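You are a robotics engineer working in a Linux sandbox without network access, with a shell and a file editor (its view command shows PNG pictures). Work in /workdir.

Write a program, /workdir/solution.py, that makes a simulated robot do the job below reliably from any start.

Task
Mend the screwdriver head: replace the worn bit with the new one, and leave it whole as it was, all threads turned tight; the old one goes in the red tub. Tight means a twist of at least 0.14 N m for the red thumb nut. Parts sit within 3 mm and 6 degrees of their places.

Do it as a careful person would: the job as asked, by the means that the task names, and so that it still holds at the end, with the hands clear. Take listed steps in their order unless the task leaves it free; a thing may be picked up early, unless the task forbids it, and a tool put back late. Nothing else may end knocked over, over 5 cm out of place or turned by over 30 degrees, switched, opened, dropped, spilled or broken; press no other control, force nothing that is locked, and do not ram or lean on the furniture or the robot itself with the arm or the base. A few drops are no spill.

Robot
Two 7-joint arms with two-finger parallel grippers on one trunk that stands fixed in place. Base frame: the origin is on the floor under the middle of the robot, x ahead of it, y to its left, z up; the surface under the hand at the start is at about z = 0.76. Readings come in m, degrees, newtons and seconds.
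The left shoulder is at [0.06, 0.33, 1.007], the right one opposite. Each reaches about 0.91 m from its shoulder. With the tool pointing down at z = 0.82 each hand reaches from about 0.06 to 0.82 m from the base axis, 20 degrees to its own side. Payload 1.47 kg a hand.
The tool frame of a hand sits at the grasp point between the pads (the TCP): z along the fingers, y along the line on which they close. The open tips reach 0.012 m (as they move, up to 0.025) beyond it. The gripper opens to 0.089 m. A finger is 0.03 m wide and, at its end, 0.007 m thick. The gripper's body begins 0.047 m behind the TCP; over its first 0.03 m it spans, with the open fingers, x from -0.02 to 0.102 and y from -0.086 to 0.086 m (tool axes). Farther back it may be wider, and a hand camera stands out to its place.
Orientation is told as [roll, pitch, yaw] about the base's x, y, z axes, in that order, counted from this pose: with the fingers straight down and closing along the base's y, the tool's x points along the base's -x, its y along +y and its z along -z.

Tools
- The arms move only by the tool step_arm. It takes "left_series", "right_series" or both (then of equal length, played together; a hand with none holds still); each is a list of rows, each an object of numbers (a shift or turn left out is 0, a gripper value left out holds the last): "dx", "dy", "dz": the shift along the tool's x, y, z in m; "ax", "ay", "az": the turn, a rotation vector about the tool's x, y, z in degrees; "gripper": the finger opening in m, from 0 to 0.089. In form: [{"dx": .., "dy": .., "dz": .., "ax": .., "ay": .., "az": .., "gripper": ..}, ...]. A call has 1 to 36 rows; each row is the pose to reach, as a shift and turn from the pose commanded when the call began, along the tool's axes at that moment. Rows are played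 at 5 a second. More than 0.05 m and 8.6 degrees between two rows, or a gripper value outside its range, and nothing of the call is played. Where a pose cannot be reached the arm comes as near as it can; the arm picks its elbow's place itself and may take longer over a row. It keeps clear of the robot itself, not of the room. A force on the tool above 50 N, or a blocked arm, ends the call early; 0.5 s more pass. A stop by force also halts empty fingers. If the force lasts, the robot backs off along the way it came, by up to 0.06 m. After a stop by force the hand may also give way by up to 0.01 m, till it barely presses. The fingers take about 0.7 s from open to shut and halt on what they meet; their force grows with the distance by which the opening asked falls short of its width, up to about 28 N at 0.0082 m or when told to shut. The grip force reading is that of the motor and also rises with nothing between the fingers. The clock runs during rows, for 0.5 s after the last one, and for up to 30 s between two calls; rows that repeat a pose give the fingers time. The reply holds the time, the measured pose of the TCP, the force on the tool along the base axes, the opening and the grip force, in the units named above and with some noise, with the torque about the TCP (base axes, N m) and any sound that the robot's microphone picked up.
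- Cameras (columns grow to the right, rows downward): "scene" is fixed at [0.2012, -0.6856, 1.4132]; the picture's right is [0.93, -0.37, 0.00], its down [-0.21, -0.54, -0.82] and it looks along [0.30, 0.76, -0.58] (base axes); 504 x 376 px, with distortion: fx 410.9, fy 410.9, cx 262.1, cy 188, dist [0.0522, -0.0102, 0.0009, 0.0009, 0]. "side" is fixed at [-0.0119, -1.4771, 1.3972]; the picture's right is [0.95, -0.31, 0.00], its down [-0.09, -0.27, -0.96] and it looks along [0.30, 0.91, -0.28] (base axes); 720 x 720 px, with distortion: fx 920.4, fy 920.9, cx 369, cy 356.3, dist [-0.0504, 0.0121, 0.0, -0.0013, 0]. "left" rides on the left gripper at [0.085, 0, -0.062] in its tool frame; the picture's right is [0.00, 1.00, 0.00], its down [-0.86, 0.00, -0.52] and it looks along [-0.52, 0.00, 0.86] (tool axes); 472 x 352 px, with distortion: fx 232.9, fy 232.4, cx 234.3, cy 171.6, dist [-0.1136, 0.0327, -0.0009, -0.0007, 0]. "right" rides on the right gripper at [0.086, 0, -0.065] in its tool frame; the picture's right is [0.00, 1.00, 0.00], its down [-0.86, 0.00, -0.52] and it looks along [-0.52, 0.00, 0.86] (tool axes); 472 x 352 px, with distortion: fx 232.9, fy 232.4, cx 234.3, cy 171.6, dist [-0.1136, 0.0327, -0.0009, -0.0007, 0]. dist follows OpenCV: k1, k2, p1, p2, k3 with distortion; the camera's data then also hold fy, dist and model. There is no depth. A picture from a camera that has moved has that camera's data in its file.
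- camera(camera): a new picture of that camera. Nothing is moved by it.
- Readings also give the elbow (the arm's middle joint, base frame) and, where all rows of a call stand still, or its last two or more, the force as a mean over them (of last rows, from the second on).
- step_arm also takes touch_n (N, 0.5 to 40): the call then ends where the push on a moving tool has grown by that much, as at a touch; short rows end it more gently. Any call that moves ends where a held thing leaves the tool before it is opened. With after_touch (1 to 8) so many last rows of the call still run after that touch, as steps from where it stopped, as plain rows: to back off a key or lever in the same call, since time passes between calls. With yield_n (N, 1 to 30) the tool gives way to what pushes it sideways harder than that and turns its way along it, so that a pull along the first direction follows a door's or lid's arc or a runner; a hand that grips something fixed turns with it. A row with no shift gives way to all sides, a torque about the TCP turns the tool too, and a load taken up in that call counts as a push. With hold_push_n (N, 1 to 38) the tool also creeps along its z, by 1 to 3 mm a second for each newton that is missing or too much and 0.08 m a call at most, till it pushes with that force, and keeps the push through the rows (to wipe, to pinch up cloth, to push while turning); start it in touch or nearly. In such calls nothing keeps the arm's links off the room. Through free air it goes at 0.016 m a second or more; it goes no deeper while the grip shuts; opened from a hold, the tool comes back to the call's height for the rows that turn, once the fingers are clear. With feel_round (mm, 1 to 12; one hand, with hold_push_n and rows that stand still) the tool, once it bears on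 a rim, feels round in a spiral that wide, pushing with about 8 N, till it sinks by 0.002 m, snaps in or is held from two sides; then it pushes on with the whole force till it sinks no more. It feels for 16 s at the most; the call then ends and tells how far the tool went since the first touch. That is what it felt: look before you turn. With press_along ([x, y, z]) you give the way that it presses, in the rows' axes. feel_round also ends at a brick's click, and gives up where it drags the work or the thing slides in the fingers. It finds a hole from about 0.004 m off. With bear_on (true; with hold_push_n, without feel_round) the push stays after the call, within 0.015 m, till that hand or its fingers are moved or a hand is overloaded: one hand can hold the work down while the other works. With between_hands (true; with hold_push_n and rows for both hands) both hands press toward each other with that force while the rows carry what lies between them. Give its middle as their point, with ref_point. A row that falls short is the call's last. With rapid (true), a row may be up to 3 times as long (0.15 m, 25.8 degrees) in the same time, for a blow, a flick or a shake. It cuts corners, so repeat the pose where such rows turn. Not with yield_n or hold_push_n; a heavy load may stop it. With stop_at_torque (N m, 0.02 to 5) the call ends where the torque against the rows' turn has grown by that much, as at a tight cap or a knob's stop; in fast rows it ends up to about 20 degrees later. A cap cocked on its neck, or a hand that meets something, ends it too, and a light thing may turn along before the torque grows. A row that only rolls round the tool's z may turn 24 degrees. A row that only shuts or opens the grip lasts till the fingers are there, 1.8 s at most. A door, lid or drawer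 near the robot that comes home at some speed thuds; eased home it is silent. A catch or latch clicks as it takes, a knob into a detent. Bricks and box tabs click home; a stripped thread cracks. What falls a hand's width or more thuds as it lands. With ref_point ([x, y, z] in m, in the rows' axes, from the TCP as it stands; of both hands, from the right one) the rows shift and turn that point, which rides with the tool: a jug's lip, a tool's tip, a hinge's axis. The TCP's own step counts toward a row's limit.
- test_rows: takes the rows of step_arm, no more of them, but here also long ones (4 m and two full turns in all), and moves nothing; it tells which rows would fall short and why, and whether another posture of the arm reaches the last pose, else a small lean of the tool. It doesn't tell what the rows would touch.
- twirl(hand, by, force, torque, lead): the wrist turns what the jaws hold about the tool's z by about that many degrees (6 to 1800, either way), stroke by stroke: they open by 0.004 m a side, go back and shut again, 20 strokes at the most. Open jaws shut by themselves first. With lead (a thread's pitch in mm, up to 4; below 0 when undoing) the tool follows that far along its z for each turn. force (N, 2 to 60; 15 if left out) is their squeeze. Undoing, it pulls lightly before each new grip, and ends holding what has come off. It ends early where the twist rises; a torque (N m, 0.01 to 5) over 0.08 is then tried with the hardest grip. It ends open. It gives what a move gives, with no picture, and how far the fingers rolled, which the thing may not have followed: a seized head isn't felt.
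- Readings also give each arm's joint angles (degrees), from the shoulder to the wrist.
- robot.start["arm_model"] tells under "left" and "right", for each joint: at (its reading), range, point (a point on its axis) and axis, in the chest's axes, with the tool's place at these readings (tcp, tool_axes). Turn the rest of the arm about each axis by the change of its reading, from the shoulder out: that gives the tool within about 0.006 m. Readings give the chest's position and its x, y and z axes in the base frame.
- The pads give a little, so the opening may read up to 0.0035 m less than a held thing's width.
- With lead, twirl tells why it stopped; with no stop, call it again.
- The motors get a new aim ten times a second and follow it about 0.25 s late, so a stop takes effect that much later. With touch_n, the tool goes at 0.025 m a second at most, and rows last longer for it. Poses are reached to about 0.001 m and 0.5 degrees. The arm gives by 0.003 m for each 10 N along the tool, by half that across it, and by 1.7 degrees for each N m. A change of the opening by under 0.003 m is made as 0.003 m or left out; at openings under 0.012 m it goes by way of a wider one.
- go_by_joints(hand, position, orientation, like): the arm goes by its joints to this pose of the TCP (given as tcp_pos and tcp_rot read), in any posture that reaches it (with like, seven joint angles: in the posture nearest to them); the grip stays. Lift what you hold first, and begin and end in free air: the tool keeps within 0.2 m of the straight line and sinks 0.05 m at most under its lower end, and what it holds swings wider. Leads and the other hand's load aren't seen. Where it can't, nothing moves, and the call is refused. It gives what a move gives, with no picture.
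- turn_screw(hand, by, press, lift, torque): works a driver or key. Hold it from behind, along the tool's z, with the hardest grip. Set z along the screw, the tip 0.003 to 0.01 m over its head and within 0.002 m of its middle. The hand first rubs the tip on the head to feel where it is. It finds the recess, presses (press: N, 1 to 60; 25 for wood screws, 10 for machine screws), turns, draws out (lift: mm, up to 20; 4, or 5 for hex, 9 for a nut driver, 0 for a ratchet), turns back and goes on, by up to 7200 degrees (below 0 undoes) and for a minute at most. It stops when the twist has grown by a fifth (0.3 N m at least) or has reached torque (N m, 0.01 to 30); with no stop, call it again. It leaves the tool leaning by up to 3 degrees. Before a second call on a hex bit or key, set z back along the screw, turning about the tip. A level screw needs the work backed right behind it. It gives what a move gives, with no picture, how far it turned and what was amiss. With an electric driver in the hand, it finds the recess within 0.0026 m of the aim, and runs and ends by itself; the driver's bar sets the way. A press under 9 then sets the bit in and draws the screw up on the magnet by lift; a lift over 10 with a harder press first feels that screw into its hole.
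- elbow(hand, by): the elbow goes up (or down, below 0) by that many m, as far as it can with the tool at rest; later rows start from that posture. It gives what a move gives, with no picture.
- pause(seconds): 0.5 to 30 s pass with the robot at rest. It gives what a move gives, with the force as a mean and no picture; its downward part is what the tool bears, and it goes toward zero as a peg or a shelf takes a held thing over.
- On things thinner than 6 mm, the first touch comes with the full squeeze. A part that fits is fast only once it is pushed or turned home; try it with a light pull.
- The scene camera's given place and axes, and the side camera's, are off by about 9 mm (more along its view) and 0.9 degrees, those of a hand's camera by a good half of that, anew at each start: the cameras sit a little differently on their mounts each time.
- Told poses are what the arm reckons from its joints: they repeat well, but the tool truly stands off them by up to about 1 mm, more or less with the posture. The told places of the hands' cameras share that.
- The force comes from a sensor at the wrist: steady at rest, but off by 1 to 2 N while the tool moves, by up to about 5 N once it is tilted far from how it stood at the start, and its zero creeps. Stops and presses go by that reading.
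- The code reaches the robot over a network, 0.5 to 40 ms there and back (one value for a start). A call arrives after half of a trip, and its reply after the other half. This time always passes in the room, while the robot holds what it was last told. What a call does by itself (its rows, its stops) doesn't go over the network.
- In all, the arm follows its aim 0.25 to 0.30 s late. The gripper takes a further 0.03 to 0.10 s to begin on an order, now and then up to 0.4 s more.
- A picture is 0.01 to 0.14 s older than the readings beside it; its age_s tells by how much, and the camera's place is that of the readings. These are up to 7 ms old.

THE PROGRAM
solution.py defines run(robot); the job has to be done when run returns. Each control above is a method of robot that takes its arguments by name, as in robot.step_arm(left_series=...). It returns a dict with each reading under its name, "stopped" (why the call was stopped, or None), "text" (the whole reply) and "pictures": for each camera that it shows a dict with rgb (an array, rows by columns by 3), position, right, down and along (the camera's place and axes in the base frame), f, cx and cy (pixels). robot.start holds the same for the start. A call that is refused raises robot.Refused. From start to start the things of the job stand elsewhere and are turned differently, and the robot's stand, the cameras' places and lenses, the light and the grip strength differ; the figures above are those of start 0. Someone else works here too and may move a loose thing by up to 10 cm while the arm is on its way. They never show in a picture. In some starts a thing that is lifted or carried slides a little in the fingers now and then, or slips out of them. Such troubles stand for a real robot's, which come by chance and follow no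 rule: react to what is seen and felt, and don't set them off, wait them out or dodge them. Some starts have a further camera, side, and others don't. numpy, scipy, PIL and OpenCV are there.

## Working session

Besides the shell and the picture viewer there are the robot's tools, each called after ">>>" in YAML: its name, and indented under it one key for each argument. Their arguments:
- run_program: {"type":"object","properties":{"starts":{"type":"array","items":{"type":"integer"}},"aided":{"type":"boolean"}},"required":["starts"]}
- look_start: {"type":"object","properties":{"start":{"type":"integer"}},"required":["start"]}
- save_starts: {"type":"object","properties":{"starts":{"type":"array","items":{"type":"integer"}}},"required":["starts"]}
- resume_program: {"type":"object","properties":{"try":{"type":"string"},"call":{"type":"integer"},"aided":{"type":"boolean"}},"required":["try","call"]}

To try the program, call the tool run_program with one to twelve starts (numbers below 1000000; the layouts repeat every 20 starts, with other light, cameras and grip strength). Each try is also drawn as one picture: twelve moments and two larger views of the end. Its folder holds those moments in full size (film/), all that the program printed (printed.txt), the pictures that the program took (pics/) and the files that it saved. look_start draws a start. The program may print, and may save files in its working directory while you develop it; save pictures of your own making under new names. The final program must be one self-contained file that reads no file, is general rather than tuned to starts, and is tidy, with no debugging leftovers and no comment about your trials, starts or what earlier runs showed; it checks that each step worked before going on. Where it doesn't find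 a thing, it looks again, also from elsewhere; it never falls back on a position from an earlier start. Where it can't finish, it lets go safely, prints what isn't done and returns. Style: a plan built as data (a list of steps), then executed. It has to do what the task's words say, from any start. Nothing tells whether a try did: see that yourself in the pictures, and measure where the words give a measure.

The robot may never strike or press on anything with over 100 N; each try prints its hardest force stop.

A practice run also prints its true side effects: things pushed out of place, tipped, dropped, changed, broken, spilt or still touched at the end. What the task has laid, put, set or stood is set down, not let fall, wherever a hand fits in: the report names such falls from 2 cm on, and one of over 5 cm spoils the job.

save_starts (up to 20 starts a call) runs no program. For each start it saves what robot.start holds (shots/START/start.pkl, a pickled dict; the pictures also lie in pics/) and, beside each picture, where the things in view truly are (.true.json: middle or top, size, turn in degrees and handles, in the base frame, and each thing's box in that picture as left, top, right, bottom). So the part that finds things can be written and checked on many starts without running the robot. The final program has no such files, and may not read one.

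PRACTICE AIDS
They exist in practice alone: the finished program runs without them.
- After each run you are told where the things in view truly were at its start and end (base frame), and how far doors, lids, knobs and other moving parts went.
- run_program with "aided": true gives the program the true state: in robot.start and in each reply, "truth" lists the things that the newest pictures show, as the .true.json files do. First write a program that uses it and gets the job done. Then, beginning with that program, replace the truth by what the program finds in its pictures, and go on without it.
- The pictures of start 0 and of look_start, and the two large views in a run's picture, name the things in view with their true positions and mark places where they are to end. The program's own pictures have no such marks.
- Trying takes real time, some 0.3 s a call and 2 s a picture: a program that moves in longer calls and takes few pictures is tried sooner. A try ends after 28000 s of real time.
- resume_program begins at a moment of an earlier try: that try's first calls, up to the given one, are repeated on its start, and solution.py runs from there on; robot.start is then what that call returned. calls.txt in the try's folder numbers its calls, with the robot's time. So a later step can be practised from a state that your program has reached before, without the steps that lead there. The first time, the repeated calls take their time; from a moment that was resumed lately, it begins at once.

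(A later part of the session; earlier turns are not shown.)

```bash
cd /workdir; cat src/e_parts.py
```

```text
# ---------------------------------------------------------------- the parts

# In the yoke's own axes: where its blue cap is, and which way is up when it rests on its side or on its nose.
YOKE_CAP = np.array([0.0, -0.027, 0.015])
YOKE_RESTS = np.array([(0, -1, 0), (0, -0.94, -0.34), (0.58, 0, -0.81), (-0.58, 0, -0.81), (0.34, 0.66, -0.67), (-0.34, 0.66, -0.67)])


@dataclass
class Sighting:
    """How a loose part rests: its middle, the way to its top end, and for the yoke its yaw."""
    middle: np.ndarray
    axis: np.ndarray
    yaw: float = 0.0
    fit: float = 0.0
    rough: bool = False  # good enough to get it out of there, not to work with

    @property
    def lying(self):
        return abs(self.axis[2]) < 0.5

    @property
    def upright(self):
        return self.axis[2] >= 0.5


@dataclass
class Part:
    name: str
    kind: str
    looks: tuple      # the masks of a Picture that show it
    radius: float
    height: float
    seat: float       # height of its foot on the stand
    entry: float      # height at which its foot meets what it goes on or in
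    grip: float       # height of the TCP over its foot when it is held
    width: float      # what the jaws read on it
    shoulder: tuple   # jaw opening with which the fingertips land on it, and how far over its foot
    sure: float = 0.67  # how well an outline has to fit to be taken for it
    lit: float = 1.0  # the upper share of its height that shows in those masks when it stands
    out: float = 0.0  # where it sits along the stand
    where: str = "stand"  # or "bush", "hand", "bench", "tub", "lost"
    seen: Sighting = None
    missed: list = field(default_factory=list)  # where it could not be had

    def rest(self, axis):
        """How high its middle lies over what it rests on."""
        return abs(axis[2]) * self.height / 2 + np.hypot(axis[0], axis[1]) * min(self.radius, 0.013)

    def miss(self, why):
        """Note that it could not be had where it was thought to be, and give the trouble to raise."""
        if self.where == "bench":
            self.missed.append(self.seen.middle)
        self.where = "lost"
        return Trouble(why)


def make_parts():
    nut = ("nut", ("red", "reddish"), 0.0108, 0.012, 0.885, 0.899, 0.027, 0.0213, (0.01, 0.012), 0.67, 0.25)
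    bit = (0.0032, 0.068, 0.825, 0.839, 0.05, 0.004, (0.0, 0.067), 0.45)
    parts = (Part("first nut", *nut, out=STUD_OUT),
             Part("second nut", *nut, out=-STUD_OUT),
             Part("yoke", "yoke", ("blue",), 0.052, 0.048, 0.873, 0.899, 0.04, 0.016, (0.03, 0.012)),
             Part("barrel", "barrel", ("warm",), 0.0128, 0.05, 0.823, 0.893, 0.042, 0.0248, (0.017, 0.05), 0.62, 0.85),
             Part("spring", "spring", ("glint", "wiry", "odd"), 0.007, 0.019, 0.851, 0.893, 0.0275, 0.0135, (0.008, 0.019)),
             Part("collar", "collar", ("black",), 0.0094, 0.022, 0.829, 0.893, 0.0275, 0.0184, (0.008, 0.022)),
             Part("worn bit", "bit", ("rusty", "thin"), *bit),
             Part("new bit", "bit", ("warm", "thin"), *bit, where="bush"))
    return {part.name: part for part in parts}


def hull(pixels):
    return cv2.convexHull(np.asarray(pixels, np.float32))


def hull_middle(polygon):
    moments = cv2.moments(polygon)
    return np.array([moments["m10"], moments["m01"]]) / max(moments["m00"], 1e-6)


def outline(picture, part, middle, axis):
    """How a round part shows in a picture."""
    across = heading(bearing(axis) + 90)
    turns = np.linspace(0, 2 * np.pi, 20, endpoint=False)[:, None]
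    ring = part.radius * (np.cos(turns) * across + np.sin(turns) * np.cross(axis, across))
    profile = {"bit": ((0, 1), (1, 0.35)), "nut": ((0, 0.5), (0.33, 1), (1, 1))}.get(part.kind, ((0, 1), (1, 1)))
    if axis[2] and part.lit < 1:
        profile = ((1 - part.lit, 1), (1, 1))
    return hull(picture.project(np.vstack([middle + (share - 0.5) * part.height * axis + size * ring for share, size in profile])))


def cross_fix(pictures, points):
    """One point from several views of it, each trusted across its line of sight and hardly along it."""
    sights = [heading(bearing(point - picture.place)) for picture, point in zip(pictures, points)]
    weights = [np.eye(3) - 0.95 * np.outer(sight, sight) for sight in sights]
    return np.linalg.solve(sum(weights), sum(weight @ point for weight, point in zip(weights, points)))


def fit_round(part, views, level):
    """The resting pose that best explains a part's outlines; views are (picture, outline)."""
    def attempt(axis):
        z = (level if axis[2] in (0, 1) else BENCH) + part.rest(axis)
        middles = []
        for picture, shape in views:
            target = picture.on_level(hull_middle(shape), z)
            middles.append(2 * target - picture.on_level(hull_middle(outline(picture, part, target, axis)), z))
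        middle, fits = cross_fix([picture for picture, _ in views], middles), []
        for picture, shape in views:
            model = outline(picture, part, middle, axis)
            shared = max(cv2.intersectConvexConvex(model, shape)[0], 0.0)
            fits.append(shared / (cv2.contourArea(model) + cv2.contourArea(shape) - shared))
        return Sighting(middle, axis, fit=float(np.mean(fits)))

    def sloped(angle, slope):
        return np.sqrt(1 - slope ** 2) * heading(angle) + slope * UP

    def best(sightings):
        return max(sightings, key=lambda sighting: sighting.fit)

    slopes = (0, 0.35, -0.35) if part.kind == "bit" else (0,)  # a bit may lean on an edge
    lying = best(attempt(sloped(angle, slope)) for angle in range(0, 360 if part.kind in ("bit", "nut") else 180, 10) for slope in slopes)
    lying = best(attempt(sloped(bearing(lying.axis) + angle, slope)) for angle in np.arange(-6, 6.1, 1.5) for slope in slopes)
    upright = attempt(UP)
    return upright if upright.fit > lying.fit - 0.02 else lying


def spot_part(picture, part, level_at):
    """All that may be this part in a picture, as (sighting, outline)."""
    found = []
    corners = np.array([(-0.4, -0.4), (-0.4, 0.4), (0.4, -0.4), (0.4, 0.4)])
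    for look in part.looks:
        mask = getattr(picture, look) & ~picture.ignored
        if part.kind != "bit":
            mask = ndimage.binary_fill_holes(mask)
            mask = ndimage.binary_opening(mask if part.kind == "nut" else mask & ~picture.red, disc(1))
        for blob in blobs(mask, 12):
            place = picture.on_level(blob.mean(0), BENCH + 0.012)
            level, area = level_at(place), len(blob) / picture.scale(place) ** 2
            if level is None:
                continue
            if part.kind == "yoke":
                if 1.5e-5 < area < 2.5e-4:
                    found.append((Sighting(picture.on_level(blob.mean(0), level + 0.018), UP), None))
                continue
            shape = hull((blob[:, None] + corners).reshape(-1, 2))
            faces = (np.pi * part.radius ** 2, 2 * part.radius * part.height)
            if 0.4 * min(faces) < area < 2.5 * sum(faces) and len(blob) > 0.55 * cv2.contourArea(shape):
                sighting = fit_round(part, [(picture, shape)], level)
                if sighting.fit > part.sure - 0.08:
                    found.append((sighting, shape))
    return found


def dark_holes(picture, near, z):
    """The dark holes in a pale plate at the height z."""
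    ground = cv2.morphologyEx(picture.b, cv2.MORPH_CLOSE, disc(9).astype(np.uint8))
    depth = np.where(ground > 105, 1 - picture.b / ground, 0)
    holes = []
    for blob in blobs(depth > 0.4, 4):
        point = picture.on_level(np.average(blob, axis=0, weights=depth[tuple(blob.T[::-1].astype(int))]), z)
        if apart(point, near) < 0.08 and 0.5e-5 < len(blob) / picture.scale(point) ** 2 < 5e-5:
            holes.append(point)
    return holes


def meetings(pictures, points):
    """Where lines of sight meet, through some points of one picture and some of another."""
    first, second = (picture.place for picture in pictures)
    for a, b in itertools.product(*points):
        s, t = np.linalg.lstsq(np.c_[a - first, second - b], second - first, rcond=None)[0]
        a, b = first + s * (a - first), second + t * (b - second)
        if np.linalg.norm(a - b) < 0.003:
            yield (a + b) / 2


def fit_yoke(pictures, near, level):
    """The yoke with its nose up: two dark holes with pale metal round them, and the blue cap to one side."""
    holes = meetings(pictures, [dark_holes(picture, near, level + 0.012) for picture in pictures])
    for a, b in itertools.permutations(holes, 2):
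        middle, yaw = (a + b) / 2, bearing(a - b)
        cap = middle + 0.006 * UP + np.linspace(0.021, 0.031, 6)[:, None] * heading(yaw - 90)
        plate = [middle + share * (a - b) + side * heading(yaw + 90) for share in (-0.57, -0.41, 0.41, 0.57) for side in (-0.008, 0.008)]
        if (abs(np.linalg.norm(a - b) - 2 * STUD_OUT) < 0.003 and any(p.sample(p.blue, cap).max() > 0.5 for p in pictures)
                and all(p.sample(p.pale, plate).mean() > 0.8 for p in pictures)):
            flat = max(abs(hole[2] - level - 0.012) for hole in (a, b)) < 0.005
            return Sighting(at(middle, level + 0.024 if flat else middle[2] + 0.012), UP, yaw, rough=not flat)
    return None


def tipped_yoke(yoke, pictures, near, level_at):
    """The yoke fallen over: its blue cap, and beside that the face of its plate that is then uppermost."""
    caps = [(picture, cap.middle) for picture in pictures for cap, _ in spot_part(picture, yoke, level_at)
            if apart(cap.middle, near) < 0.06 and level_at(cap.middle) in (BENCH, TUB_FLOOR)]
    along, across = (grid.ravel() for grid in np.meshgrid(np.linspace(-0.048, 0.048, 21), np.linspace(-0.9, 0.9, 4)))
    side, bottom = np.c_[along, 0 * along - 0.013, 0.006 * (across + 1)], np.c_[along, 0.013 * across, 0 * along]
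    turns, found = Rotation.from_rotvec(np.arange(360)[:, None] * UP, degrees=True).as_matrix(), []
    for (picture, cap), up in itertools.product(caps, YOKE_RESTS):
        level, on_nose = level_at(cap), up[0] != 0
        cap = picture.on_level(picture.project(cap), level + max((YOKE_CAP - np.vstack([bottom, yoke.height * UP])) @ up))
        poses = turns @ Rotation.from_rotvec(np.cross(up, UP) / np.hypot(*up[:2]) * np.arccos(up[2])).as_matrix()
        faces = cap + ((bottom if on_nose else side) - YOKE_CAP) @ poses.transpose(0, 2, 1)
        cover = np.mean([view.sample(view.grey, faces) for view in pictures], axis=(0, 2))
        best = ndimage.uniform_filter1d(cover, 7, mode="wrap").argmax()
        root, nose = cap + poses[best] @ (0.012 * UP - YOKE_CAP), bearing(poses[best][:, 2])
        if on_nose:
            found.append(Sighting(at(root, level + 0.024), -UP, bearing(poses[best][:, 1]) - 90, cover[best]))
        else:
            found.append(Sighting(at(root, level + 0.013) + 0.012 * heading(nose), heading(nose), nose - 90, cover[best]))
    return max((sighting for sighting in found if sighting.fit > 0.6), key=lambda sighting: sighting.fit, default=None)


def held_yoke(picture, guess):
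    """How the yoke truly hangs in the fingers; how far apart its holes seem tells how far it has slid."""
    found = [(0.015, guess)]
    for a, b in itertools.permutations(dark_holes(picture, guess.middle, guess.middle[2] - 0.012), 2):
        middle = picture.place + ((a + b) / 2 - picture.place) * 2 * STUD_OUT / apart(a, b) + 0.012 * UP
        if abs(wrap(bearing(a - b) - guess.yaw)) < 25:
            found.append((np.linalg.norm(middle - guess.middle), Sighting(middle, UP, bearing(a - b))))
    return min(found, key=lambda f: f[0])[1]


def fit_part(part, pictures, near, level_at):
    """How a part rests near a place, from the two views that show it best; None if they do not show it there."""
    if part.kind == "yoke":
        return fit_yoke(pictures[:2], near, level_at(near) or BENCH) or tipped_yoke(part, pictures[:2], near, level_at)
    found = [(sighting.fit, picture, shape) for picture in pictures for sighting, shape in spot_part(picture, part, level_at)
             if apart(sighting.middle, near) < 0.02]
    views = [view for _, *view in sorted(found, key=lambda f: -f[0])[:8]]
    levels = {level_at(near + 0.015 * heading(angle)) or BENCH for angle in range(0, 360, 45)}
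    sightings = [fit_round(part, (a, b), level) for a, b in itertools.combinations(views, 2) if a[0] is not b[0] for level in levels]
    if not sightings:
        return None
    sighting = max(sightings, key=lambda s: s.fit)
    if part.kind == "collar" and sighting.upright and bore_up(pictures[:2], part, sighting):
        sighting.axis = -UP
    if part.kind != "bit" and sighting.lying and sighting.axis @ part.seen.axis < 0:
        sighting.axis = -sighting.axis
    return sighting if sighting.fit > part.sure else None


def bore_up(pictures, part, sighting):
    """Whether the standing collar shows its wide bore in place of the small hole."""
    turns = np.array([heading(angle) for angle in range(0, 360, 20)])
    top = sighting.middle + UP * part.height / 2
    inner, outer = (np.array([np.median(picture.sample(picture.r, top + radius * turns, 1.0)) for picture in pictures])
                    for radius in (0.0048, 0.0078))
    return np.mean(inner / outer) < 0.62


def bit_in_tub(picture, middle, yaw):
    """Whether a thin dark thing lies on the tub's floor, clear of its dark walls."""
    ground = cv2.morphologyEx(picture.r, cv2.MORPH_CLOSE, disc(5).astype(np.uint8))
    for blob in blobs((picture.r < 0.8 * ground) & (ground > 90), 25):
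        centre, length, width, _ = rectangle(picture.on_level(blob, TUB_FLOOR + 0.003))
        if length > 0.035 and width < 0.015 and inside(centre, middle, yaw, 0.07, 0.05):
            return True
    return False
```

```bash
cd /workdir; cat src/h_job.py
```

```text
# ---------------------------------------------------------------- the job

LOOKOUTS = [(x, y) for x in (0.34, 0.54) for y in (0.27, 0.07, -0.13, -0.33, -0.53)]
ALL_ROUND = range(0, 360, 15)
TRIES, SEARCHES = 12, 3
THREAD_LEAD = 0.001
TIGHT = 0.19       # N m, with a margin over the twist asked
LEAN = -28.0       # the pitch at which a fallen part is taken
PROBES = np.array([0.0005 * np.sqrt(k) * heading(137.5 * k) for k in range(25)])


@dataclass
class Hold:
    """How a part sits in the fingers."""
    part: Part
    middle: np.ndarray  # from the TCP, in the tool's axes
    axis: np.ndarray    # in the tool's axes
    turn: float         # the part's yaw less the tool's
    pitch: float        # the tool's pitch when it took the part

    @property
    def upright(self):
        """The tool's pitch at which the part stands upright."""
        return float(np.degrees(np.arctan2(self.axis[0], -self.axis[2])))

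    @property
    def leaning(self):
        """Whether the part was taken so that it can be given a quarter turn."""
        return abs(self.pitch - LEAN) < 1.5

    def tcp(self, middle, yaw, pitch):
        return middle - tool_axes(yaw, pitch) @ self.middle

    def sighting(self, hand):
        axes = tool_axes(*hand.turn[::-1])
        return Sighting(hand.place + axes @ self.middle, axes @ self.axis, hand.turn[2] + self.turn)


class Job:
    def __init__(self, robot):
        self.robot, self.hand, self.parts = robot, Hand(robot, "right"), make_parts()
        self.mount, self.scene, self.hold = np.zeros(6), None, None
        self.first_views = []  # (pose, picture) from before anything was touched

    # ---- looking

    def look(self):
        reply = self.robot.camera(camera="right")
        dbg_snap(self, reply)  #DBG
        return Picture(reply["pictures"]["right"], self.mount)

    def look_from(self, pose):
        """A picture from this pose, or from as near to it as the arm comes."""
        self.hand.straighten()
        with contextlib.suppress(OutOfReach):
            self.hand.travel(*pose, None if self.hold else WIDE_OPEN, rest=2)
        picture = self.look()
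        if self.scene is None:
            self.first_views.append((pose, picture))
        return picture

    def changes(self, part):
        """The first pictures taken anew, with only that left in them which is new and not accounted for."""
        known = self.scene.bodies(part) + self.scene.vacated(part)
        for pose, earlier in self.first_views:
            earlier.remount(self.mount)
            yield self.look_from(pose).ignore_unchanged(earlier).ignore(known)

    def wide_views(self, near):
        """Pictures from above: of a place, then of the whole bench, then all again from the other side."""
        for angles in ((240, 270, 210), (120, 90, 150)):
            for point in [near] + sorted(LOOKOUTS, key=lambda lookout: apart(lookout, near)):
                for distance, angle in itertools.product((0.34, 0.44), angles):
                    pose = overhead(point, distance, yaw_at(point, angle))
                    if self.choose([[pose]], WIDE_OPEN, least=0.02):
                        yield self.look_from(pose)
                        break

    def seek(self, finder, what, near, pictures=()):
        """What a finder makes of the pictures at hand or, failing that, of new ones."""
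        for views in itertools.chain([pictures], ([picture] for picture in self.wide_views(near))):
            found = finder(views)
            if found is not None:
                return found
        raise NotFound(f"the {what} is nowhere to be seen")

    def close_views(self, place):
        """Two pictures of a place on the bench, a quarter turn apart, from as low as there is room."""
        for back, z in itertools.product((0, 0.05), (0.85, 0.88, 0.92, 0.96, 1.0)):
            options = [[(at(place, z) - back * heading(yaw + turn), yaw + turn, 0) for turn in (0, 45, 90)] for yaw in ALL_ROUND]
            poses = self.choose(options, WIDE_OPEN, least=0.02, sight=at(place, BENCH + 0.02))
            if poses:
                self.hand.travel(*poses[0], WIDE_OPEN, rest=1)
                first = self.look()
                self.hand.free_move(*poses[-1], rest=1)
                return [first, self.look()]
        return []

    def measure_stand(self, stand, doubt):
        views, target = [], at(stand.middle, 0.86)
        for angle, aside in ((315, -0.05), (315, 0.05), (225, 0), (135, -0.05), (135, 0.05), (45, 0)):
            yaw = yaw_at(target, angle)
            tcp = viewpoint(target + aside * heading(yaw + 90) + 0.01 * heading(yaw), 0.225, yaw, 0)
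            views.append(self.look_from((tcp, yaw, 0)))
        stand, self.mount = calibrate(views, stand, self.mount, doubt)
        log("stand", stand.middle, stand.yaw, "mount", self.mount)  #DBG
        return stand

    def check_stand(self):
        """Go over the stand and see that it is where it was; if not, measure it anew."""
        scene = self.scene
        for turn in (0, 90):
            self.hand.travel(at(scene.stand.middle, TRAVEL), self.stand_yaw(turn), rest=1)
            shift = stand_shift(self.look(), scene.stand)
            log("  shift", shift)  #DBG
            if shift is not None and shift < 0.0008:
                return
        scene.stand = self.measure_stand(self.seek(find_stand, "stand", scene.stand.middle), 0.0002)

    def locate(self, part):
        """Find a loose part: where it was last seen, where the bench has changed, or wherever something like it shows."""
        scene, near, changes = self.scene, part.seen.middle, []
        known = scene.bodies(part)
        tried = [a for a, b in itertools.combinations(part.missed, 2) if apart(a, b) < 0.015]

        def places(pictures, count):
            found = [sighting for picture in pictures for sighting, _ in spot_part(picture, part, scene.level)]
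            found.sort(key=lambda s: apart(s.middle, near) - 2 * s.fit)
            untried = (s.middle for s in found if all(apart(s.middle, place) > 0.015 for place in tried))
            for place in itertools.islice(untried, count):
                tried.append(place)
                yield place

        def rounds():
            if part.where == "bench":
                yield [near]
            changes.extend(self.changes(part))
            yield places(changes, 6)
            for picture in self.wide_views(near):
                yield places([picture.ignore(known)], 3)

        for candidates in rounds():
            rough = []
            for place in candidates:
                part.where, part.seen.middle = "bench", at(place, BENCH + part.height / 2)
                close = [picture.ignore(known) for picture in self.close_views(place)]
                sighting = close and fit_part(part, close, place, scene.level)
                dbg_seen(part, place, sighting)  #DBG
                if sighting:
                    part.seen = sighting
                    return
                rough.append(changes and fit_part(part, close + changes, place, scene.level))
                part.where = "lost"
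            if any(rough):
                part.where, part.seen = "bench", max(filter(None, rough), key=lambda s: s.fit)
                part.seen.rough = True
                dbg_seen(part, part.seen.middle, part.seen)  #DBG
                return
        part.missed.clear()
        raise NotFound(f"the {part.name} is nowhere to be seen")

    def locate_bush(self, part):
        scene = self.scene
        for _ in range(2):
            pictures = self.close_views(scene.plate)
            middles = [find_plate([picture]) for picture in pictures]
            if pictures and all(middle is not None and apart(middle, scene.plate) < 0.02 for middle in middles):
                scene.plate = cross_fix(pictures, [at(middle, 0) for middle in middles])[:2]
                part.seen = Sighting(at(scene.plate, PLATE_TOP + part.height / 2), UP)
                dbg_seen(part, scene.plate, part.seen)  #DBG
                return
            scene.plate = self.seek(find_plate, "bit stand", scene.plate)
        raise Trouble("the bit stand cannot be made out")

    def in_tub(self, bit):
        scene = self.scene
        for picture in itertools.islice(self.wide_views(scene.tub[0]), 3):
            scene.tub = find_tub([picture]) or scene.tub
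            if bit_in_tub(picture, *scene.tub):
                bit.where = "tub"
                return True
        return False

    def feel_top(self, part, above=0.004):
        """Touch the part's top with the fingertips, over its place on the stand: the height of its foot, or None."""
        hand, (opening, over) = self.hand, part.shoulder
        tips = self.scene.stand.point(part.out, 0, over + FINGER)
        self.over_stand(part, tips + (part.entry + above) * UP, opening)
        touched = hand.lower(tips + (part.seat - 0.005) * UP)
        show(self, "felt top %.1f" % ((hand.place[2] - tips[2] - part.seat) * 1000))  #DBG
        foot = hand.place[2] - tips[2]
        return foot if touched and foot > part.seat - 0.002 else None

    def feel_loose(self, part, yaw, opening):
        """Touch a standing part's top with the fingertips: how much lower than expected they land, or None."""
        hand, tcp = self.hand, part.seen.middle + (part.height / 2 + FINGER) * UP
        hand.travel(tcp + 0.01 * UP, yaw, opening=opening)
        touched = hand.lower(tcp - 0.009 * UP)
        depth = tcp[2] - hand.place[2]
        show(self, "loose top %.1f" % (depth * 1000))  #DBG
        hand.rise(0.015, step=0.005)
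        return depth if touched else None

    def boss_up(self, nut, yaw):
        """Whether a loose nut is upside down: then the fingertips pass its narrow boss and land lower."""
        depth = self.feel_loose(nut, yaw, 0.0155)
        if depth is None:
            raise nut.miss(f"the {nut.name} is not where it was seen")
        return depth > 0.002

    def in_bush(self, bit):
        self.locate_bush(bit)
        poses = self.upright_grip(bit)
        return bool(poses) and self.feel_loose(bit, poses[0][1], 0.0) is not None

    # ---- choosing poses

    def choose(self, options, opening, but=None, least=0.0, sight=None):
        """Of several lists of poses (TCP, yaw, pitch), the one in reach that leaves the hand most room, or None."""
        columns = self.scene.obstacles(but) if self.scene else np.zeros((1, 3))
        rated = []
        for poses in options:
            if all(in_reach(*pose) for pose in poses):
                room = min(hand_clearance(columns, *pose, opening, sight) for pose in poses)
                turning = abs(wrist(*poses[0][:2]) - wrist(self.hand.aim, self.hand.yaw))
                if room >= least:
                    rated.append((min(room, 0.025) - 2e-5 * turning - 1e-4 * abs(poses[0][2]), poses))
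        return max(rated, key=lambda rating: rating[0])[1] if rated else None

    def stand_yaw(self, turn):
        """The stand's yaw plus a turn, or half a turn more if that suits the wrist better."""
        stand = self.scene.stand
        return min((stand.yaw + turn, stand.yaw + turn + 180), key=lambda yaw: abs(wrist(stand.middle, yaw) - 180))

    def over_stand(self, part, tcp, opening):
        """Bring the empty fingers over a part's place on the stand, turned so that they pass the studs and the branch."""
        hand, yaw = self.hand, self.stand_yaw(90 if part.kind == "yoke" else 0)
        if apart(hand.aim, tcp) < 0.005 and abs(wrap(hand.yaw - yaw)) < 10 and abs(hand.aim_turn[1]) < 3:
            hand.free_move(tcp, yaw)
            hand.set_jaws(opening)
        else:
            hand.travel(tcp, yaw, opening=opening)

    # ---- taking hold and letting go

    def shut_on(self, part, across=None):
        width = self.hand.set_jaws(0)
        show(self, "grip " + part.name)  #DBG
        if abs(width - (across or part.width)) > 0.003:
            raise part.miss(f"the fingers did not close on the {part.name}")

    def reach_down(self, part, tcp, slack=0.004):
        if self.hand.lower(tcp, 4) and self.hand.place[2] > tcp[2] + slack:
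            raise part.miss(f"the fingers met something on their way to the {part.name}")

    def took(self, part, seen):
        """Note how the part sits in the fingers, which have centred it between them."""
        hand = self.hand
        axes = tool_axes(*hand.turn[::-1])
        middle, axis = (seen.middle - hand.place) @ axes * [1, 0, 1], seen.axis @ tool_axes(hand.yaw, hand.aim_turn[1])
        self.hold = Hold(part, middle, axis, seen.yaw - hand.turn[2], hand.aim_turn[1])
        part.where, hand.load = "hand", hand.width
        log("  hold", middle * 1000, self.hold.upright)  #DBG

    def let_go(self, where):
        hand, part = self.hand, self.hold.part
        part.where, part.seen = where, self.hold.sighting(hand)
        self.hold, hand.load = None, 0.0
        hand.set_jaws(hand.width + 0.012)

    def pick_up(self, part):
        """Take the part from wherever it is."""
        foot = part.seat
        if part.where == "lost":
            self.check_stand()
            foot = self.feel_top(part, above=0.04)
            if foot is not None:
                part.where = "stand"
            elif part.name == "new bit" and self.in_bush(part):
                part.where = "bush"
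        if part.where == "stand":
            self.take_from_stand(part, foot)
        elif part.where == "bush":
            self.take_from_bush(part)
        else:
            self.take_from_bench(part)

    def take_from_bush(self, bit):
        self.locate_bush(bit)
        poses = self.upright_grip(bit)
        if poses:
            self.take_upright(bit, poses)
        else:
            self.take_fallen(bit)

    def take_from_bench(self, part):
        """Take a loose part. One that is hard to see or to get at is first moved to a free spot.

        One that has fallen over is stood up there, a quarter turn at a time, unless it is a bit.
        """
        turned = part.kind in ("bit", "yoke")  # whether it is known which end is which
        for _ in range(8):
            self.locate(part)
            seen = part.seen
            if part.kind == "yoke" and seen.axis[2] < 0 and self.tip_over(part):
                continue
            poses = seen.upright and self.upright_grip(part)
            if poses and part.kind == "nut" and not seen.rough and self.boss_up(part, poses[0][1]):
                seen.axis, poses = -UP, None
            if poses:
                self.take_upright(part, poses)
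            else:
                self.take_fallen(part, either_end=not turned)
            if part.name == "worn bit" or not seen.rough and (poses or part.kind == "bit" and self.hold.leaning):
                return
            turned |= self.hold.leaning
            self.set_down()
        raise Trouble(f"the {part.name} does not stand up")

    def tip_over(self, yoke):
        """Nudge the yoke off its nose onto its side with the closed fingers; tell whether there was room for that."""
< truncated lines 324-432 >
...tch, shift - 0.00015 * pitch, offset) for yaw in yaws for pitch in (-20, 0, 25, 45) for shift in set(shifts)]

        deeper = 0.006 if part.kind == "nut" else 0  # its head is too thin for the very corners of the fingers
        along, across, raised = (back, back + 180), (back + 90, back + 270), (part.grip - FINGER - 0.002) * UP
        if part.kind == "yoke" and seen.upright:
            ways = [(part.width, anyhow((seen.yaw + 90, seen.yaw + 270), [0], raised))]
        elif part.kind == "yoke" and seen.lying:  # by its nose, or else by its plate
            ways = [(part.width, [option(back, LEAN, 0.022)]), (0.012, anyhow(across, [-0.036, 0.036], 0.008 * UP - 0.018 * seen.axis))]
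        elif part.kind == "yoke":
            ways = [(0.026, anyhow((seen.yaw, seen.yaw + 180), [-0.022, 0.022], 0.008 * UP))]
        elif seen.lying:
            ahead = min(part.grip - 0.002, 0.038) - part.height / 2 - deeper
            flat = part.name != "worn bit" and not seen.axis[2]
            ways = [(part.width, [option(yaw, LEAN, ahead)]) for yaw in along[:1 + either_end] if flat]
            ways += [(part.width, anyhow(along, [-shift, shift])) for shift in (0, 0.01, part.height / 2)]
            ways += [(part.height, anyhow(across, [-shift, shift])) for shift in (0, 0.01)]
        else:
            ways = [] if seen.upright else [(part.width, [option(yaw, LEAN, 0.024 - part.radius - deeper) for yaw in ALL_ROUND])]
            ways += [(part.width, anyhow(ALL_ROUND, [-shift, shift], raised)) for shift in (0, 0.006, 0.011)]
        for least, (width, options) in itertools.product((0.003, -0.002), ways):
            poses = self.choose(options, width + 0.014, part, least)
            if poses:
                return poses[0], width
        raise part.miss(f"there is no room to take the {part.name}")

    def take_fallen(self, part, either_end=False):
        hand, seen = self.hand, part.seen
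        (tcp, yaw, pitch), width = self.fallen_grip(part, either_end)
        hand.travel(tcp + (0.05 + part.radius) * UP, yaw, pitch, width + 0.014)
        self.reach_down(part, tcp - 0.002 * UP, 0.01)
        if part.kind == "yoke" and pitch == LEAN:  # up to its plate, where the nose is thickest
            hand.move(hand.aim + 0.011 * heading(yaw) + 0.002 * UP, step=0.002)
        show(self, "fallen %.1f" % ((hand.place[2] - tcp[2]) * 1000))  #DBG
        self.shut_on(part, width)
        if seen.lying and pitch == LEAN:
            seen.axis = -heading(yaw)
        self.took(part, seen)
        hand.rise(0.02, step=0.005)
        hand.climb()

    def set_down(self):
        """Put the held part on a free spot of the bench: a bit lying, others with a quarter turn if taken for one."""
        hand, hold, part = self.hand, self.hold, self.hold.part
        if part.kind == "bit":
            pitch = min((hold.pitch, LEAN, LEAN + 90), key=lambda pitch: part.rest(tool_axes(0, pitch) @ hold.axis))
        else:
            pitch = hold.pitch + 90 * hold.leaning
        axis = tool_axes(0, pitch) @ hold.axis
        for _ in range(12):
            spot = self.scene.free_spot(part)
            middle = spot + part.rest(axis) * UP
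            angles = (60, 90, 120, 240, 270, 300) if part.kind == "yoke" else ALL_ROUND
            options = [[(hold.tcp(middle, yaw, pitch), yaw, pitch)] for yaw in (yaw_at(spot, a) for a in angles)]
            if abs(axis[2]) < 0.5:  # there has to be room to take it again
                for poses in options:
                    back = bearing(-tool_axes(*poses[0][1:]) @ hold.axis)
                    poses.append((spot + 0.03 * UP - 0.015 * heading(back), back, LEAN))
            poses = self.choose(options, hand.width + 0.012, least=0.005)
            if not poses:
                self.scene.bare &= from_cells(spot) > 0.02
                continue
            tcp, yaw, _ = poses[0]
            hand.travel(at(spot, TRAVEL), yaw, rest=1)
            if self.scene.still_bare(self.look(), spot, part.radius + 0.025):
                break
        else:
            raise Trouble(f"there is no place for the {part.name}")
        hand.free_move(tcp + 0.04 * UP, yaw, pitch)
        if not hand.lower(tcp - 0.008 * UP, 2.5):
            raise Trouble(f"the {part.name} did not reach the bench")
        show(self, "down %s %.1f" % (part.name, (hand.place[2] - tcp[2]) * 1000))  #DBG
        self.let_go("bench")
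        hand.rise(0.03, step=0.01)
        hand.climb()

    def offer(self, part):
        """Bring the held part upright over its place; give the TCP at which its foot would be at the height 0."""
        hand, hold, stand = self.hand, self.hold, self.scene.stand
        middle, yaw, pitch = stand.point(part.out, 0, part.height / 2), self.stand_yaw(0), hold.upright
        if part.kind == "yoke":
            hand.travel(at(middle, TRAVEL), stand.yaw - hold.turn, rest=1)
            self.took(part, held_yoke(self.look(), hold.sighting(hand)))
            yaw = stand.yaw - self.hold.turn
        elif abs(pitch) > 5:
            options = [[(hold.tcp(middle + part.seat * UP, yaw, pitch), yaw, pitch)] for yaw in ALL_ROUND]
            poses = self.choose(options, hand.width + 0.012)
            if not poses:
                raise Trouble(f"there is no way to the stand with the {part.name}")
            yaw = poses[0][1]
        base = self.hold.tcp(middle, yaw, pitch)
        hand.travel(base + (part.entry + 0.028) * UP, yaw, pitch)
        hand.free_move(base + (part.entry + 0.022) * UP, yaw)
        return base

    def start_on(self, part):
        """Find the way in with light touches; give the TCP at which the part's foot would then be at the height 0."""
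        hand = self.hand
        for count in (3, len(PROBES)):
            for base in self.offer(part) + PROBES[:count]:
                hand.move(at(base, hand.aim[2]))
                if not hand.lower(base + (part.entry - 0.007) * UP) or hand.place[2] - base[2] < part.entry - 0.005:
                    return base
                show(self, "probe %.1f" % ((hand.place[2] - base[2] - part.entry) * 1000))  #DBG
                hand.rise(0.003)
        raise Trouble(f"the {part.name} does not go on")

    def put_on_stand(self, part):
        """Lower the part into its place until it bears, and let go."""
        hand = self.hand
        if not self.hold:
            self.pick_up(part)
        self.check_stand()
        base, home = self.start_on(part), part.seat + {"nut": 0.005, "collar": 0.002}.get(part.kind, 0)
        bears = hand.lower(base + (home - 0.01) * UP, 7 if part.kind == "yoke" else 3)
        show(self, "sunk %s %.1f" % (part.name, (hand.place[2] - base[2] - home) * 1000))  #DBG
        for width in (2, 3):
            if bears and hand.place[2] - base[2] > home + 0.003:
                hand.feel_in(width)
                show(self, "felt %.1f" % ((hand.place[2] - base[2] - home) * 1000))  #DBG
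        if not bears or not home - 0.004 < hand.place[2] - base[2] < part.entry - 0.005:
            raise Trouble(f"the {part.name} missed its place")
        self.let_go("stand")

    def press_home(self, collar):
        """With the fingertips on the collar, push in steps until it clicks."""
        hand = self.hand
        unloaded, start = hand.force.copy(), hand.place.copy()
        while not any("snap" in sound for sound in hand.heard) and hand.force[2] - unloaded[2] < 42 and hand.aim[2] > start[2] - 0.04:
            hand.move(hand.aim + at(hand.force - unloaded, 0) * 0.0001 - 0.0015 * UP, step=0.002)
            show(self, "press")  #DBG
        hand.move(start + 0.003 * UP, step=0.004)
        if not any("snap" in sound for sound in hand.heard):
            raise collar.miss("the collar did not click")

    def tighten(self, goal):
        """Turn the held nut on in small steps; tell whether the twist reaches the goal."""
        hand, twists = self.hand, []
        while len(twists) < 20 and wrist(hand.aim, hand.yaw) > WRIST_LOW - 10:
            hand.spin(-4)
            twists.append(hand.torque[2])
            if len(twists) >= 3 and not 0.04 < np.mean(twists[-3:]) < goal:
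                break
        log("  twists", np.array(twists))  #DBG
        return len(twists) >= 3 and np.mean(twists[-3:]) >= goal

    # ---- the steps of the plan

    def survey(self):
        Hand(self.robot, "left").free_move([0.22, 0.5, 1.18])
        pictures = [self.look_from(overhead((0.47, y), 0.44, 270)) for y in (0.22, 0.02, -0.18, -0.4)]
        stand = self.measure_stand(self.seek(find_stand, "stand", (0.47, -0.1), pictures), 0.02)
        for picture in pictures:
            picture.remount(self.mount)
        tub = self.seek(find_tub, "tub", stand.middle, pictures)
        plate = self.seek(find_plate, "bit stand", stand.middle, pictures)
        self.scene = Scene(pictures, stand, tub, plate, list(self.parts.values()))
        log("tub", tub, "plate", plate)  #DBG

    def take_off(self, part):
        if part.where in ("stand", "lost"):
            self.pick_up(part)
        if self.hold:
            self.set_down()

    def scrap(self, bit):
        """Lay the bit into the tub, tilted far over, and see it lie there."""
        hand, scene = self.hand, self.scene
        if bit.where == "lost" and scene.level(bit.seen.middle) == TUB_FLOOR and bit.missed and self.in_tub(bit):
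            return  # it fell into the tub, where the fingers cannot get at it
        if not self.hold:
            self.pick_up(bit)
        hold = self.hold
        scene.tub = self.seek(find_tub, "tub", scene.tub[0])
        heights = {pitch: bit.rest(tool_axes(0, pitch) @ hold.axis) for pitch in range(0, 61, 5)}
        for pitch in sorted(heights, key=lambda pitch: abs(heights[pitch] - 0.017)):
            middle = at(scene.tub[0], TUB_FLOOR + heights[pitch])
            poses = self.choose([[(hold.tcp(middle, yaw, pitch), yaw, pitch)] for yaw in ALL_ROUND], 0.016, least=0.003)
            if poses:
                break
        else:
            raise Trouble("the tub cannot be reached")
        tcp, yaw, pitch = poses[0]
        hand.travel(tcp + 0.04 * UP, yaw, pitch)
        hand.lower(tcp - 0.012 * UP)
        show(self, "in tub %.1f" % ((hand.place[2] - tcp[2]) * 1000))  #DBG
        self.let_go("lost")
        if not self.in_tub(bit):
            raise Trouble("the worn bit does not show in the tub")

    def fit(self, part):
        self.hand.heard.clear()
        self.put_on_stand(part)
        foot = self.feel_top(part)
        if part.kind == "collar" and foot is not None and foot < part.seat + 0.005:
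            self.press_home(part)
            foot = self.feel_top(part)
        if foot is None or abs(foot - part.seat) > 0.0025:
            raise part.miss(f"the {part.name} is not in its place")

    def screw_on(self, nut):
        hand, goal = self.hand, TIGHT
        if nut.where != "stand":
            self.put_on_stand(nut)
        tcp, opening = self.scene.stand.point(nut.out, 0, nut.seat + nut.grip + 0.001), nut.width + 0.01
        self.over_stand(nut, tcp + 0.02 * UP, opening)
        self.reach_down(nut, tcp)
        for _ in range(16):
            hand.spin_to(WRIST_HIGH)
            self.shut_on(nut)
            stopped = hand.spin_to(WRIST_LOW, lead=THREAD_LEAD, rate=9, stop_at_torque=0.09)
            show(self, "turned")  #DBG
            tight = stopped and self.tighten(goal)
            hand.set_jaws(opening)
            if tight:
                break
            goal = max(goal - 0.01 * stopped, 0.16)
            hand.free_move(tcp)
        else:
            raise nut.miss(f"the {nut.name} does not get tight")
        foot = self.feel_top(nut)
        if foot is None or abs(foot - nut.seat) > 0.002:
            raise nut.miss(f"the {nut.name} is not down on the yoke")

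    def withdraw(self):
        self.hand.climb()
        self.hand.free_move(at(self.hand.aim, 1.1))

    # ---- when a step goes wrong

    def still_held(self):
        """Shut the fingers and tell whether they have the part; at the stand they may have caught a stud or the bit instead."""
        hand, least = self.hand, 0.001
        if apart(hand.place, self.scene.stand.middle) < 0.08 and hand.place[2] < STUD_TOP + FINGER + 0.01:
            least = max(hand.load - 0.003, least)
        hand.load = 0.0
        return hand.set_jaws(0) > least

    def recover(self):
        """Get the hand up and free: note a part that is gone, set down one that is still held."""
        hand = self.hand
        hand.sync()
        if self.hold and not self.still_held():
            self.let_go("lost")
        elif not self.hold:
            hand.set_jaws(min(hand.width + 0.012, WIDE_OPEN))
        hand.move(at(hand.aim, max(hand.aim[2], TRAVEL)), step=0.01)
        hand.sync()
        if self.hold:
            hand.load = hand.width
            self.set_down()

    def attempt(self, action, *names):
        """Do a step, starting over a few times; tell whether it got done."""
        faults = []
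        while len(faults) < TRIES and sum(isinstance(fault, NotFound) for fault in faults) < SEARCHES:
            try:
                if faults:
                    self.recover()
                self.hand.straighten()
                getattr(self, action)(*(self.parts[name] for name in names))
                return True
            except (Trouble, self.robot.Refused) as trouble:
                faults.append(trouble)
                print(f"{' '.join((action, *names))}: {trouble}")
                dbg_trouble(self, action, names, str(trouble))  #DBG
        return False

    def give_up(self):
        with contextlib.suppress(Trouble, self.robot.Refused):
            self.recover()
        with contextlib.suppress(Trouble, self.robot.Refused):
            if self.hold:
                self.hand.load = 0.0
                self.hand.lower(at(self.hand.aim, BENCH))
                self.let_go("lost")
            self.withdraw()


PLAN = [
    ("survey",),
    ("take_off", "first nut"),
    ("take_off", "second nut"),
    ("take_off", "yoke"),
    ("take_off", "barrel"),
    ("take_off", "spring"),
    ("take_off", "collar"),
    ("scrap", "worn bit"),
    ("fit", "new bit"),
    ("fit", "collar"),
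    ("fit", "spring"),
    ("fit", "barrel"),
    ("fit", "yoke"),
    ("screw_on", "second nut"),
    ("screw_on", "first nut"),
    ("withdraw",),
]


def run(robot):
    job, undone = Job(robot), list(PLAN)
    for step in PLAN:
        log("==", *step, "t%.0f" % job.hand.reply["time_s"], job.hand.joints)  #DBG
        if job.attempt(*step):
            undone.remove(step)
            continue
        job.give_up()
        if step[0] != "scrap" or job.parts["worn bit"].where == "stand":  # a stray worn bit does not hinder the rest
            break
    if undone:
        print("Not done: " + ", ".join(" ".join(step) for step in undone))
    else:
        print("The head is whole again with the new bit, and the worn bit lies in the tub.")
```

```bash
cd /workdir; sed -n 322,436p src/h_job.py; cat dev/lib.py; cat dev/t17.py
```

```text
    def tip_over(self, yoke):
        """Nudge the yoke off its nose onto its side with the closed fingers; tell whether there was room for that."""
        hand, seen = self.hand, yoke.seen
        start, end = (seen.middle + ahead * heading(seen.yaw + 90) + over * UP for ahead, over in ((-0.05, 0.008), (0.012, 0.03)))
        poses = self.choose([[(tcp, seen.yaw + turn, 0) for tcp in (start, end)] for turn in (0, 180)], 0.0, yoke, -0.002)
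        if poses:
            hand.travel(start + 0.08 * UP, poses[0][1], opening=0.0)
            self.reach_down(yoke, start)
            hand.move(end, step=0.003, touch_n=6)
            hand.climb()
        return bool(poses)

    def take_from_stand(self, part, foot):
        hand = self.hand
        self.check_stand()
        stand = self.scene.stand
        part.seen = Sighting(stand.point(part.out, 0, foot + part.height / 2), UP, stand.yaw)
        tcp, opening = stand.point(part.out, 0, foot + part.grip), part.width + 0.01
        above = max(foot + part.height, part.entry) + FINGER + 0.005
        if part.name == "worn bit":
            tcp = self.over_worn_bit(part, foot, opening)
        else:
            self.over_stand(part, at(tcp, above), opening)
        self.reach_down(part, tcp)
        if part.kind == "nut":
            self.undo(part)
        else:
            self.shut_on(part)
            hand.ease()
        self.took(part, Sighting(part.seen.middle + (hand.aim[2] - tcp[2]) * UP, UP, stand.yaw))
        if part.kind == "spring":
            hand.rock_up()
        self.draw(part)
        hand.rise(max(part.entry - foot - 0.01, 0.01), step=0.006)
        hand.climb()

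    def draw(self, part):
        """Draw the held part off its seat: slowly, or with a tug if the stand would come along."""
        hand = self.hand
        for way, step in ((0.018, 0.002), (0.025, 0.025)):
            start = hand.aim.copy()
            hand.rise(way, step=step)
            show(self, "drawn")  #DBG
            if hand.force[2] > -10:
                return
            hand.move(start, step=0.002)
        self.let_go("stand")
        raise Trouble(f"the {part.name} does not come off")

    def over_worn_bit(self, part, foot, opening):
        """Come over the worn bit with the hand leaning back, so that it can be laid flat later; give the TCP for the grip."""
        shaft = self.scene.stand.point(0, 0, foot + 0.043)
        for pitch in (-25, -15, 0):
            options = [[(shaft - 0.018 * tool_axes(yaw, pitch)[:, 2], yaw, pitch)] for yaw in ALL_ROUND]
            poses = self.choose(options, opening, part, 0.005)
            if poses:
                tcp, yaw, _ = poses[0]
                self.hand.travel(tcp + 0.045 * UP, yaw, pitch, opening)
                return tcp
        raise Trouble("the worn bit cannot be reached")

    def undo(self, nut):
        """Turn the nut off, stroke by stroke, until it follows a light pull."""
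        hand = self.hand
        for _ in range(12):
            hand.spin_to(WRIST_LOW)
            unloaded = hand.force[2]
            self.shut_on(nut)
            hand.spin_to(WRIST_HIGH, lead=THREAD_LEAD)
            hand.rise(0.003, rest=1)
            show(self, "pull")  #DBG
            if hand.force[2] > unloaded - 2 and hand.place[2] > hand.aim[2] - 0.0015:
                return
            hand.rise(-0.003)
            hand.set_jaws(nut.width + 0.01)
        raise Trouble(f"the {nut.name} does not come off")

    def upright_grip(self, part):
        """The poses for taking a standing part from above, or None. With several, it is centred by two grips crosswise."""
        seen = part.seen
        tcp, opening = seen.middle + (part.grip - part.height / 2) * UP, part.width + 0.012
        yaws = (seen.yaw + 90, seen.yaw + 270) if part.kind == "yoke" else ALL_ROUND
        twice = [[(tcp, yaw + turn, 0) for turn in (0, 45, 90)] for yaw in yaws] if part.kind in ("nut", "bit") else []
        return self.choose(twice, opening, part, 0.005) or self.choose([[(tcp, yaw, 0)] for yaw in yaws], opening, part, -0.002)

    def take_upright(self, part, poses):
        hand, seen, (tcp, yaw, _), opening = self.hand, part.seen, poses[0], part.width + 0.012
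        hand.travel(seen.middle + (part.height / 2 + FINGER + 0.008) * UP, yaw, opening=opening)
        self.reach_down(part, tcp)
        self.shut_on(part)
        if len(poses) > 1:
            across = heading(hand.turn[2] + 90)
            seen.middle = seen.middle + across * ((hand.place - seen.middle) @ across)
            hand.set_jaws(opening)
            hand.spin(90)
            self.shut_on(part)
        self.took(part, seen)
        hand.rise(0.02, step=0.005)
        hand.climb()

    def fallen_grip(self, part, either_end):
        """The pose and width for a fallen part: leaning back if there is room, or else in any way that gets it out."""
        seen, back = part.seen, bearing(-part.seen.axis)
        floor = seen.middle - part.rest(seen.axis) * UP

        def option(yaw, pitch, ahead, offset=0.0):
            tips = FINGER * np.cos(np.radians(pitch)) + 0.015 * np.sin(np.radians(abs(pitch)))
            return [(floor + offset + tips * UP - ahead * heading(yaw), yaw, pitch)]

        def anyhow(yaws, shifts, offset=0.0):
            return [option(yaw, pitch, shift - 0.00015 * pitch, offset) for yaw in yaws for pitch in (-20, 0, 25, 45) for shift in set(shifts)]

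        deeper = 0.006 if part.kind == "nut" else 0  # its head is too thin for the very corners of the fingers
        along, across, raised = (back, back + 180), (back + 90, back + 270), (part.grip - FINGER - 0.002) * UP
        if part.kind == "yoke" and seen.upright:
import sys,glob; sys.path.insert(0,'/workdir/dev')
from ld import *
_src=''.join(open(f).read() for f in sorted(glob.glob('/workdir/src/[a-y]_*.py')))
open('/workdir/dev/_all.py','w').write(_src)
from _all import *
np.set_printoptions(precision=2,suppress=True,linewidth=200)
def pic(f):
    d=load(f); return Picture(d,np.array(d['mount']))
def scene_of(run):
    fs=sorted(glob.glob(run+'/p*.png')); d=load(fs[10]); m=np.array(d['mount']); st=Stand(np.array(d['stand'][:2]),d['stand'][2])
    ps=[Picture(load(f),m) for f in fs[:4]]; parts=make_parts()
    return Scene(ps,st,find_tub(ps),find_plate(ps),list(parts.values())),parts,ps
from lib import *
from t16 import cases
import collections
for name in sys.argv[1:]:
  res=collections.defaultdict(list)
  for run,fs,near,tr,rest in cases(name):
    ps=[pic(f) for f in fs]
    part=make_parts()[name]; part.seen=Sighting(np.zeros(3),UP); part.sure=0.55
    s=fit_part(part,ps,at(near,0.77),lambda p:(BENCH if tr is None or tr[2]<0.775 or name=='barrel' else BASE_TOP) if apart(p,near)<0.04 else None)
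    res[(rest and rest[1], s and ('L' if s.lying else 'U' if s.upright else 'I'))].append('%.2f'%s.fit + ('' if s.fit>0.8 else '(%s %s)'%(run[-11:],fs[0][-14:-10])) if s else run[-11:]+fs[0][-14:-10])
  for k,v in res.items(): print(name,k,*sorted(v))
```

```bash
cd /workdir; ls runs/035_start67; cat runs/035_start67/printed.txt; ls runs/035_start67/pics | wc -l; ls runs/035_start67/pics | grep png | head -80 | tr '\n' ' '; head -5 runs/035_start67/calls.txt | cut -c1-300; grep -n camera runs/035_start67/calls.txt | head -60 | cut -c1-100
```

```text
calls.txt
film
film.png
pics
printed.txt
solution.py
fit collar: the collar does not stand up
fit collar: the collar does not stand up
fit collar: the collar does not stand up
fit collar: the collar does not stand up
fit collar: the collar does not stand up
fit collar: the collar does not stand up
fit collar: the collar does not stand up
fit collar: the collar does not stand up
fit collar: the collar does not stand up
fit collar: the collar does not stand up
fit collar: the collar does not stand up
fit collar: the collar does not stand up
Not done: fit collar, fit spring, fit barrel, fit yoke, screw_on second nut, screw_on first nut, withdraw
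2948
000_left.png 000_right.png 000_scene.png 000_side.png 008_right.png 011_right.png 013_right.png 015_right.png 019_right.png 023_right.png 027_right.png 032_right.png 038_right.png 042_right.png 046_right.png 1001_right.png 1005_right.png 1008_right.png 1012_right.png 1016_right.png 1018_right.png 1027_right.png 1037_right.png 1039_right.png 1044_right.png 1046_right.png 1048_right.png 1050_right.png 1054_right.png 1057_right.png 1061_right.png 1065_right.png 1068_right.png 1072_right.png 1076_right.png 1078_right.png 1087_right.png 108_right.png 1097_right.png 1099_right.png 1104_right.png 1106_right.png 1109_right.png 110_right.png 1111_right.png 1114_right.png 1117_right.png 1121_right.png 1125_right.png 1128_right.png 1132_right.png 1136_right.png 1138_right.png 1147_right.png 1157_right.png 1159_right.png 1164_right.png 1166_right.png 1169_right.png 1171_right.png 1174_right.png 1177_right.png 1181_right.png 1185_right.png 1188_right.png 1192_right.png 1196_right.png 1198_right.png 1207_right.png 1217_right.png 1219_right.png 121_right.png 1224_right.png 1226_right.png 1228_right.png 1230_right.png 1234_right.png 1237_right.png 1241_right.png 1245_right.png 1 1.2 s step_arm
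2 1.9 s step_arm
3 3.8 s go_by_joints
4 6.8 s step_arm
5 8.1 s step_arm
7:7 11.1 s camera
9:9 13.1 s camera
11:11 15.1 s camera
13:13 17.3 s camera
16:16 21.4 s camera
19:19 25.4 s camera
23:23 28.7 s camera
27:27 32.1 s camera
32:32 37.7 s camera
36:36 41.2 s camera
39:39 46.0 s camera
87:87 131.2 s camera
89:89 133.7 s camera
98:98 147.4 s camera
146:146 232.3 s camera
155:155 246.3 s camera
166:166 262.2 s camera
175:175 276.9 s camera
185:185 294.0 s camera
193:193 306.0 s camera
205:205 329.2 s camera
213:213 341.3 s camera
223:223 358.4 s camera
231:231 371.2 s camera
242:242 389.5 s camera
244:244 391.1 s camera
255:255 410.1 s camera
258:258 414.6 s camera
260:260 417.7 s camera
273:273 438.1 s camera
322:322 489.2 s camera
324:324 492.4 s camera
329:329 499.9 s camera
331:331 502.0 s camera
333:333 504.1 s camera
335:335 506.3 s camera
338:338 510.4 s camera
341:341 513.0 s camera
345:345 516.4 s camera
349:349 520.0 s camera
352:352 522.5 s camera
356:356 526.0 s camera
360:360 531.2 s camera
362:362 534.4 s camera
371:371 546.7 s camera
381:381 561.3 s camera
383:383 564.5 s camera
388:388 572.2 s camera
390:390 574.5 s camera
392:392 576.5 s camera
394:394 578.8 s camera
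397:397 582.8 s camera
400:400 585.3 s camera
404:404 588.6 s camera
408:408 592.0 s camera
411:411 594.6 s camera
415:415 598.2 s camera
419:419 604.9 s camera
421:421 608.1 s camera
430:430 620.9 s camera
```

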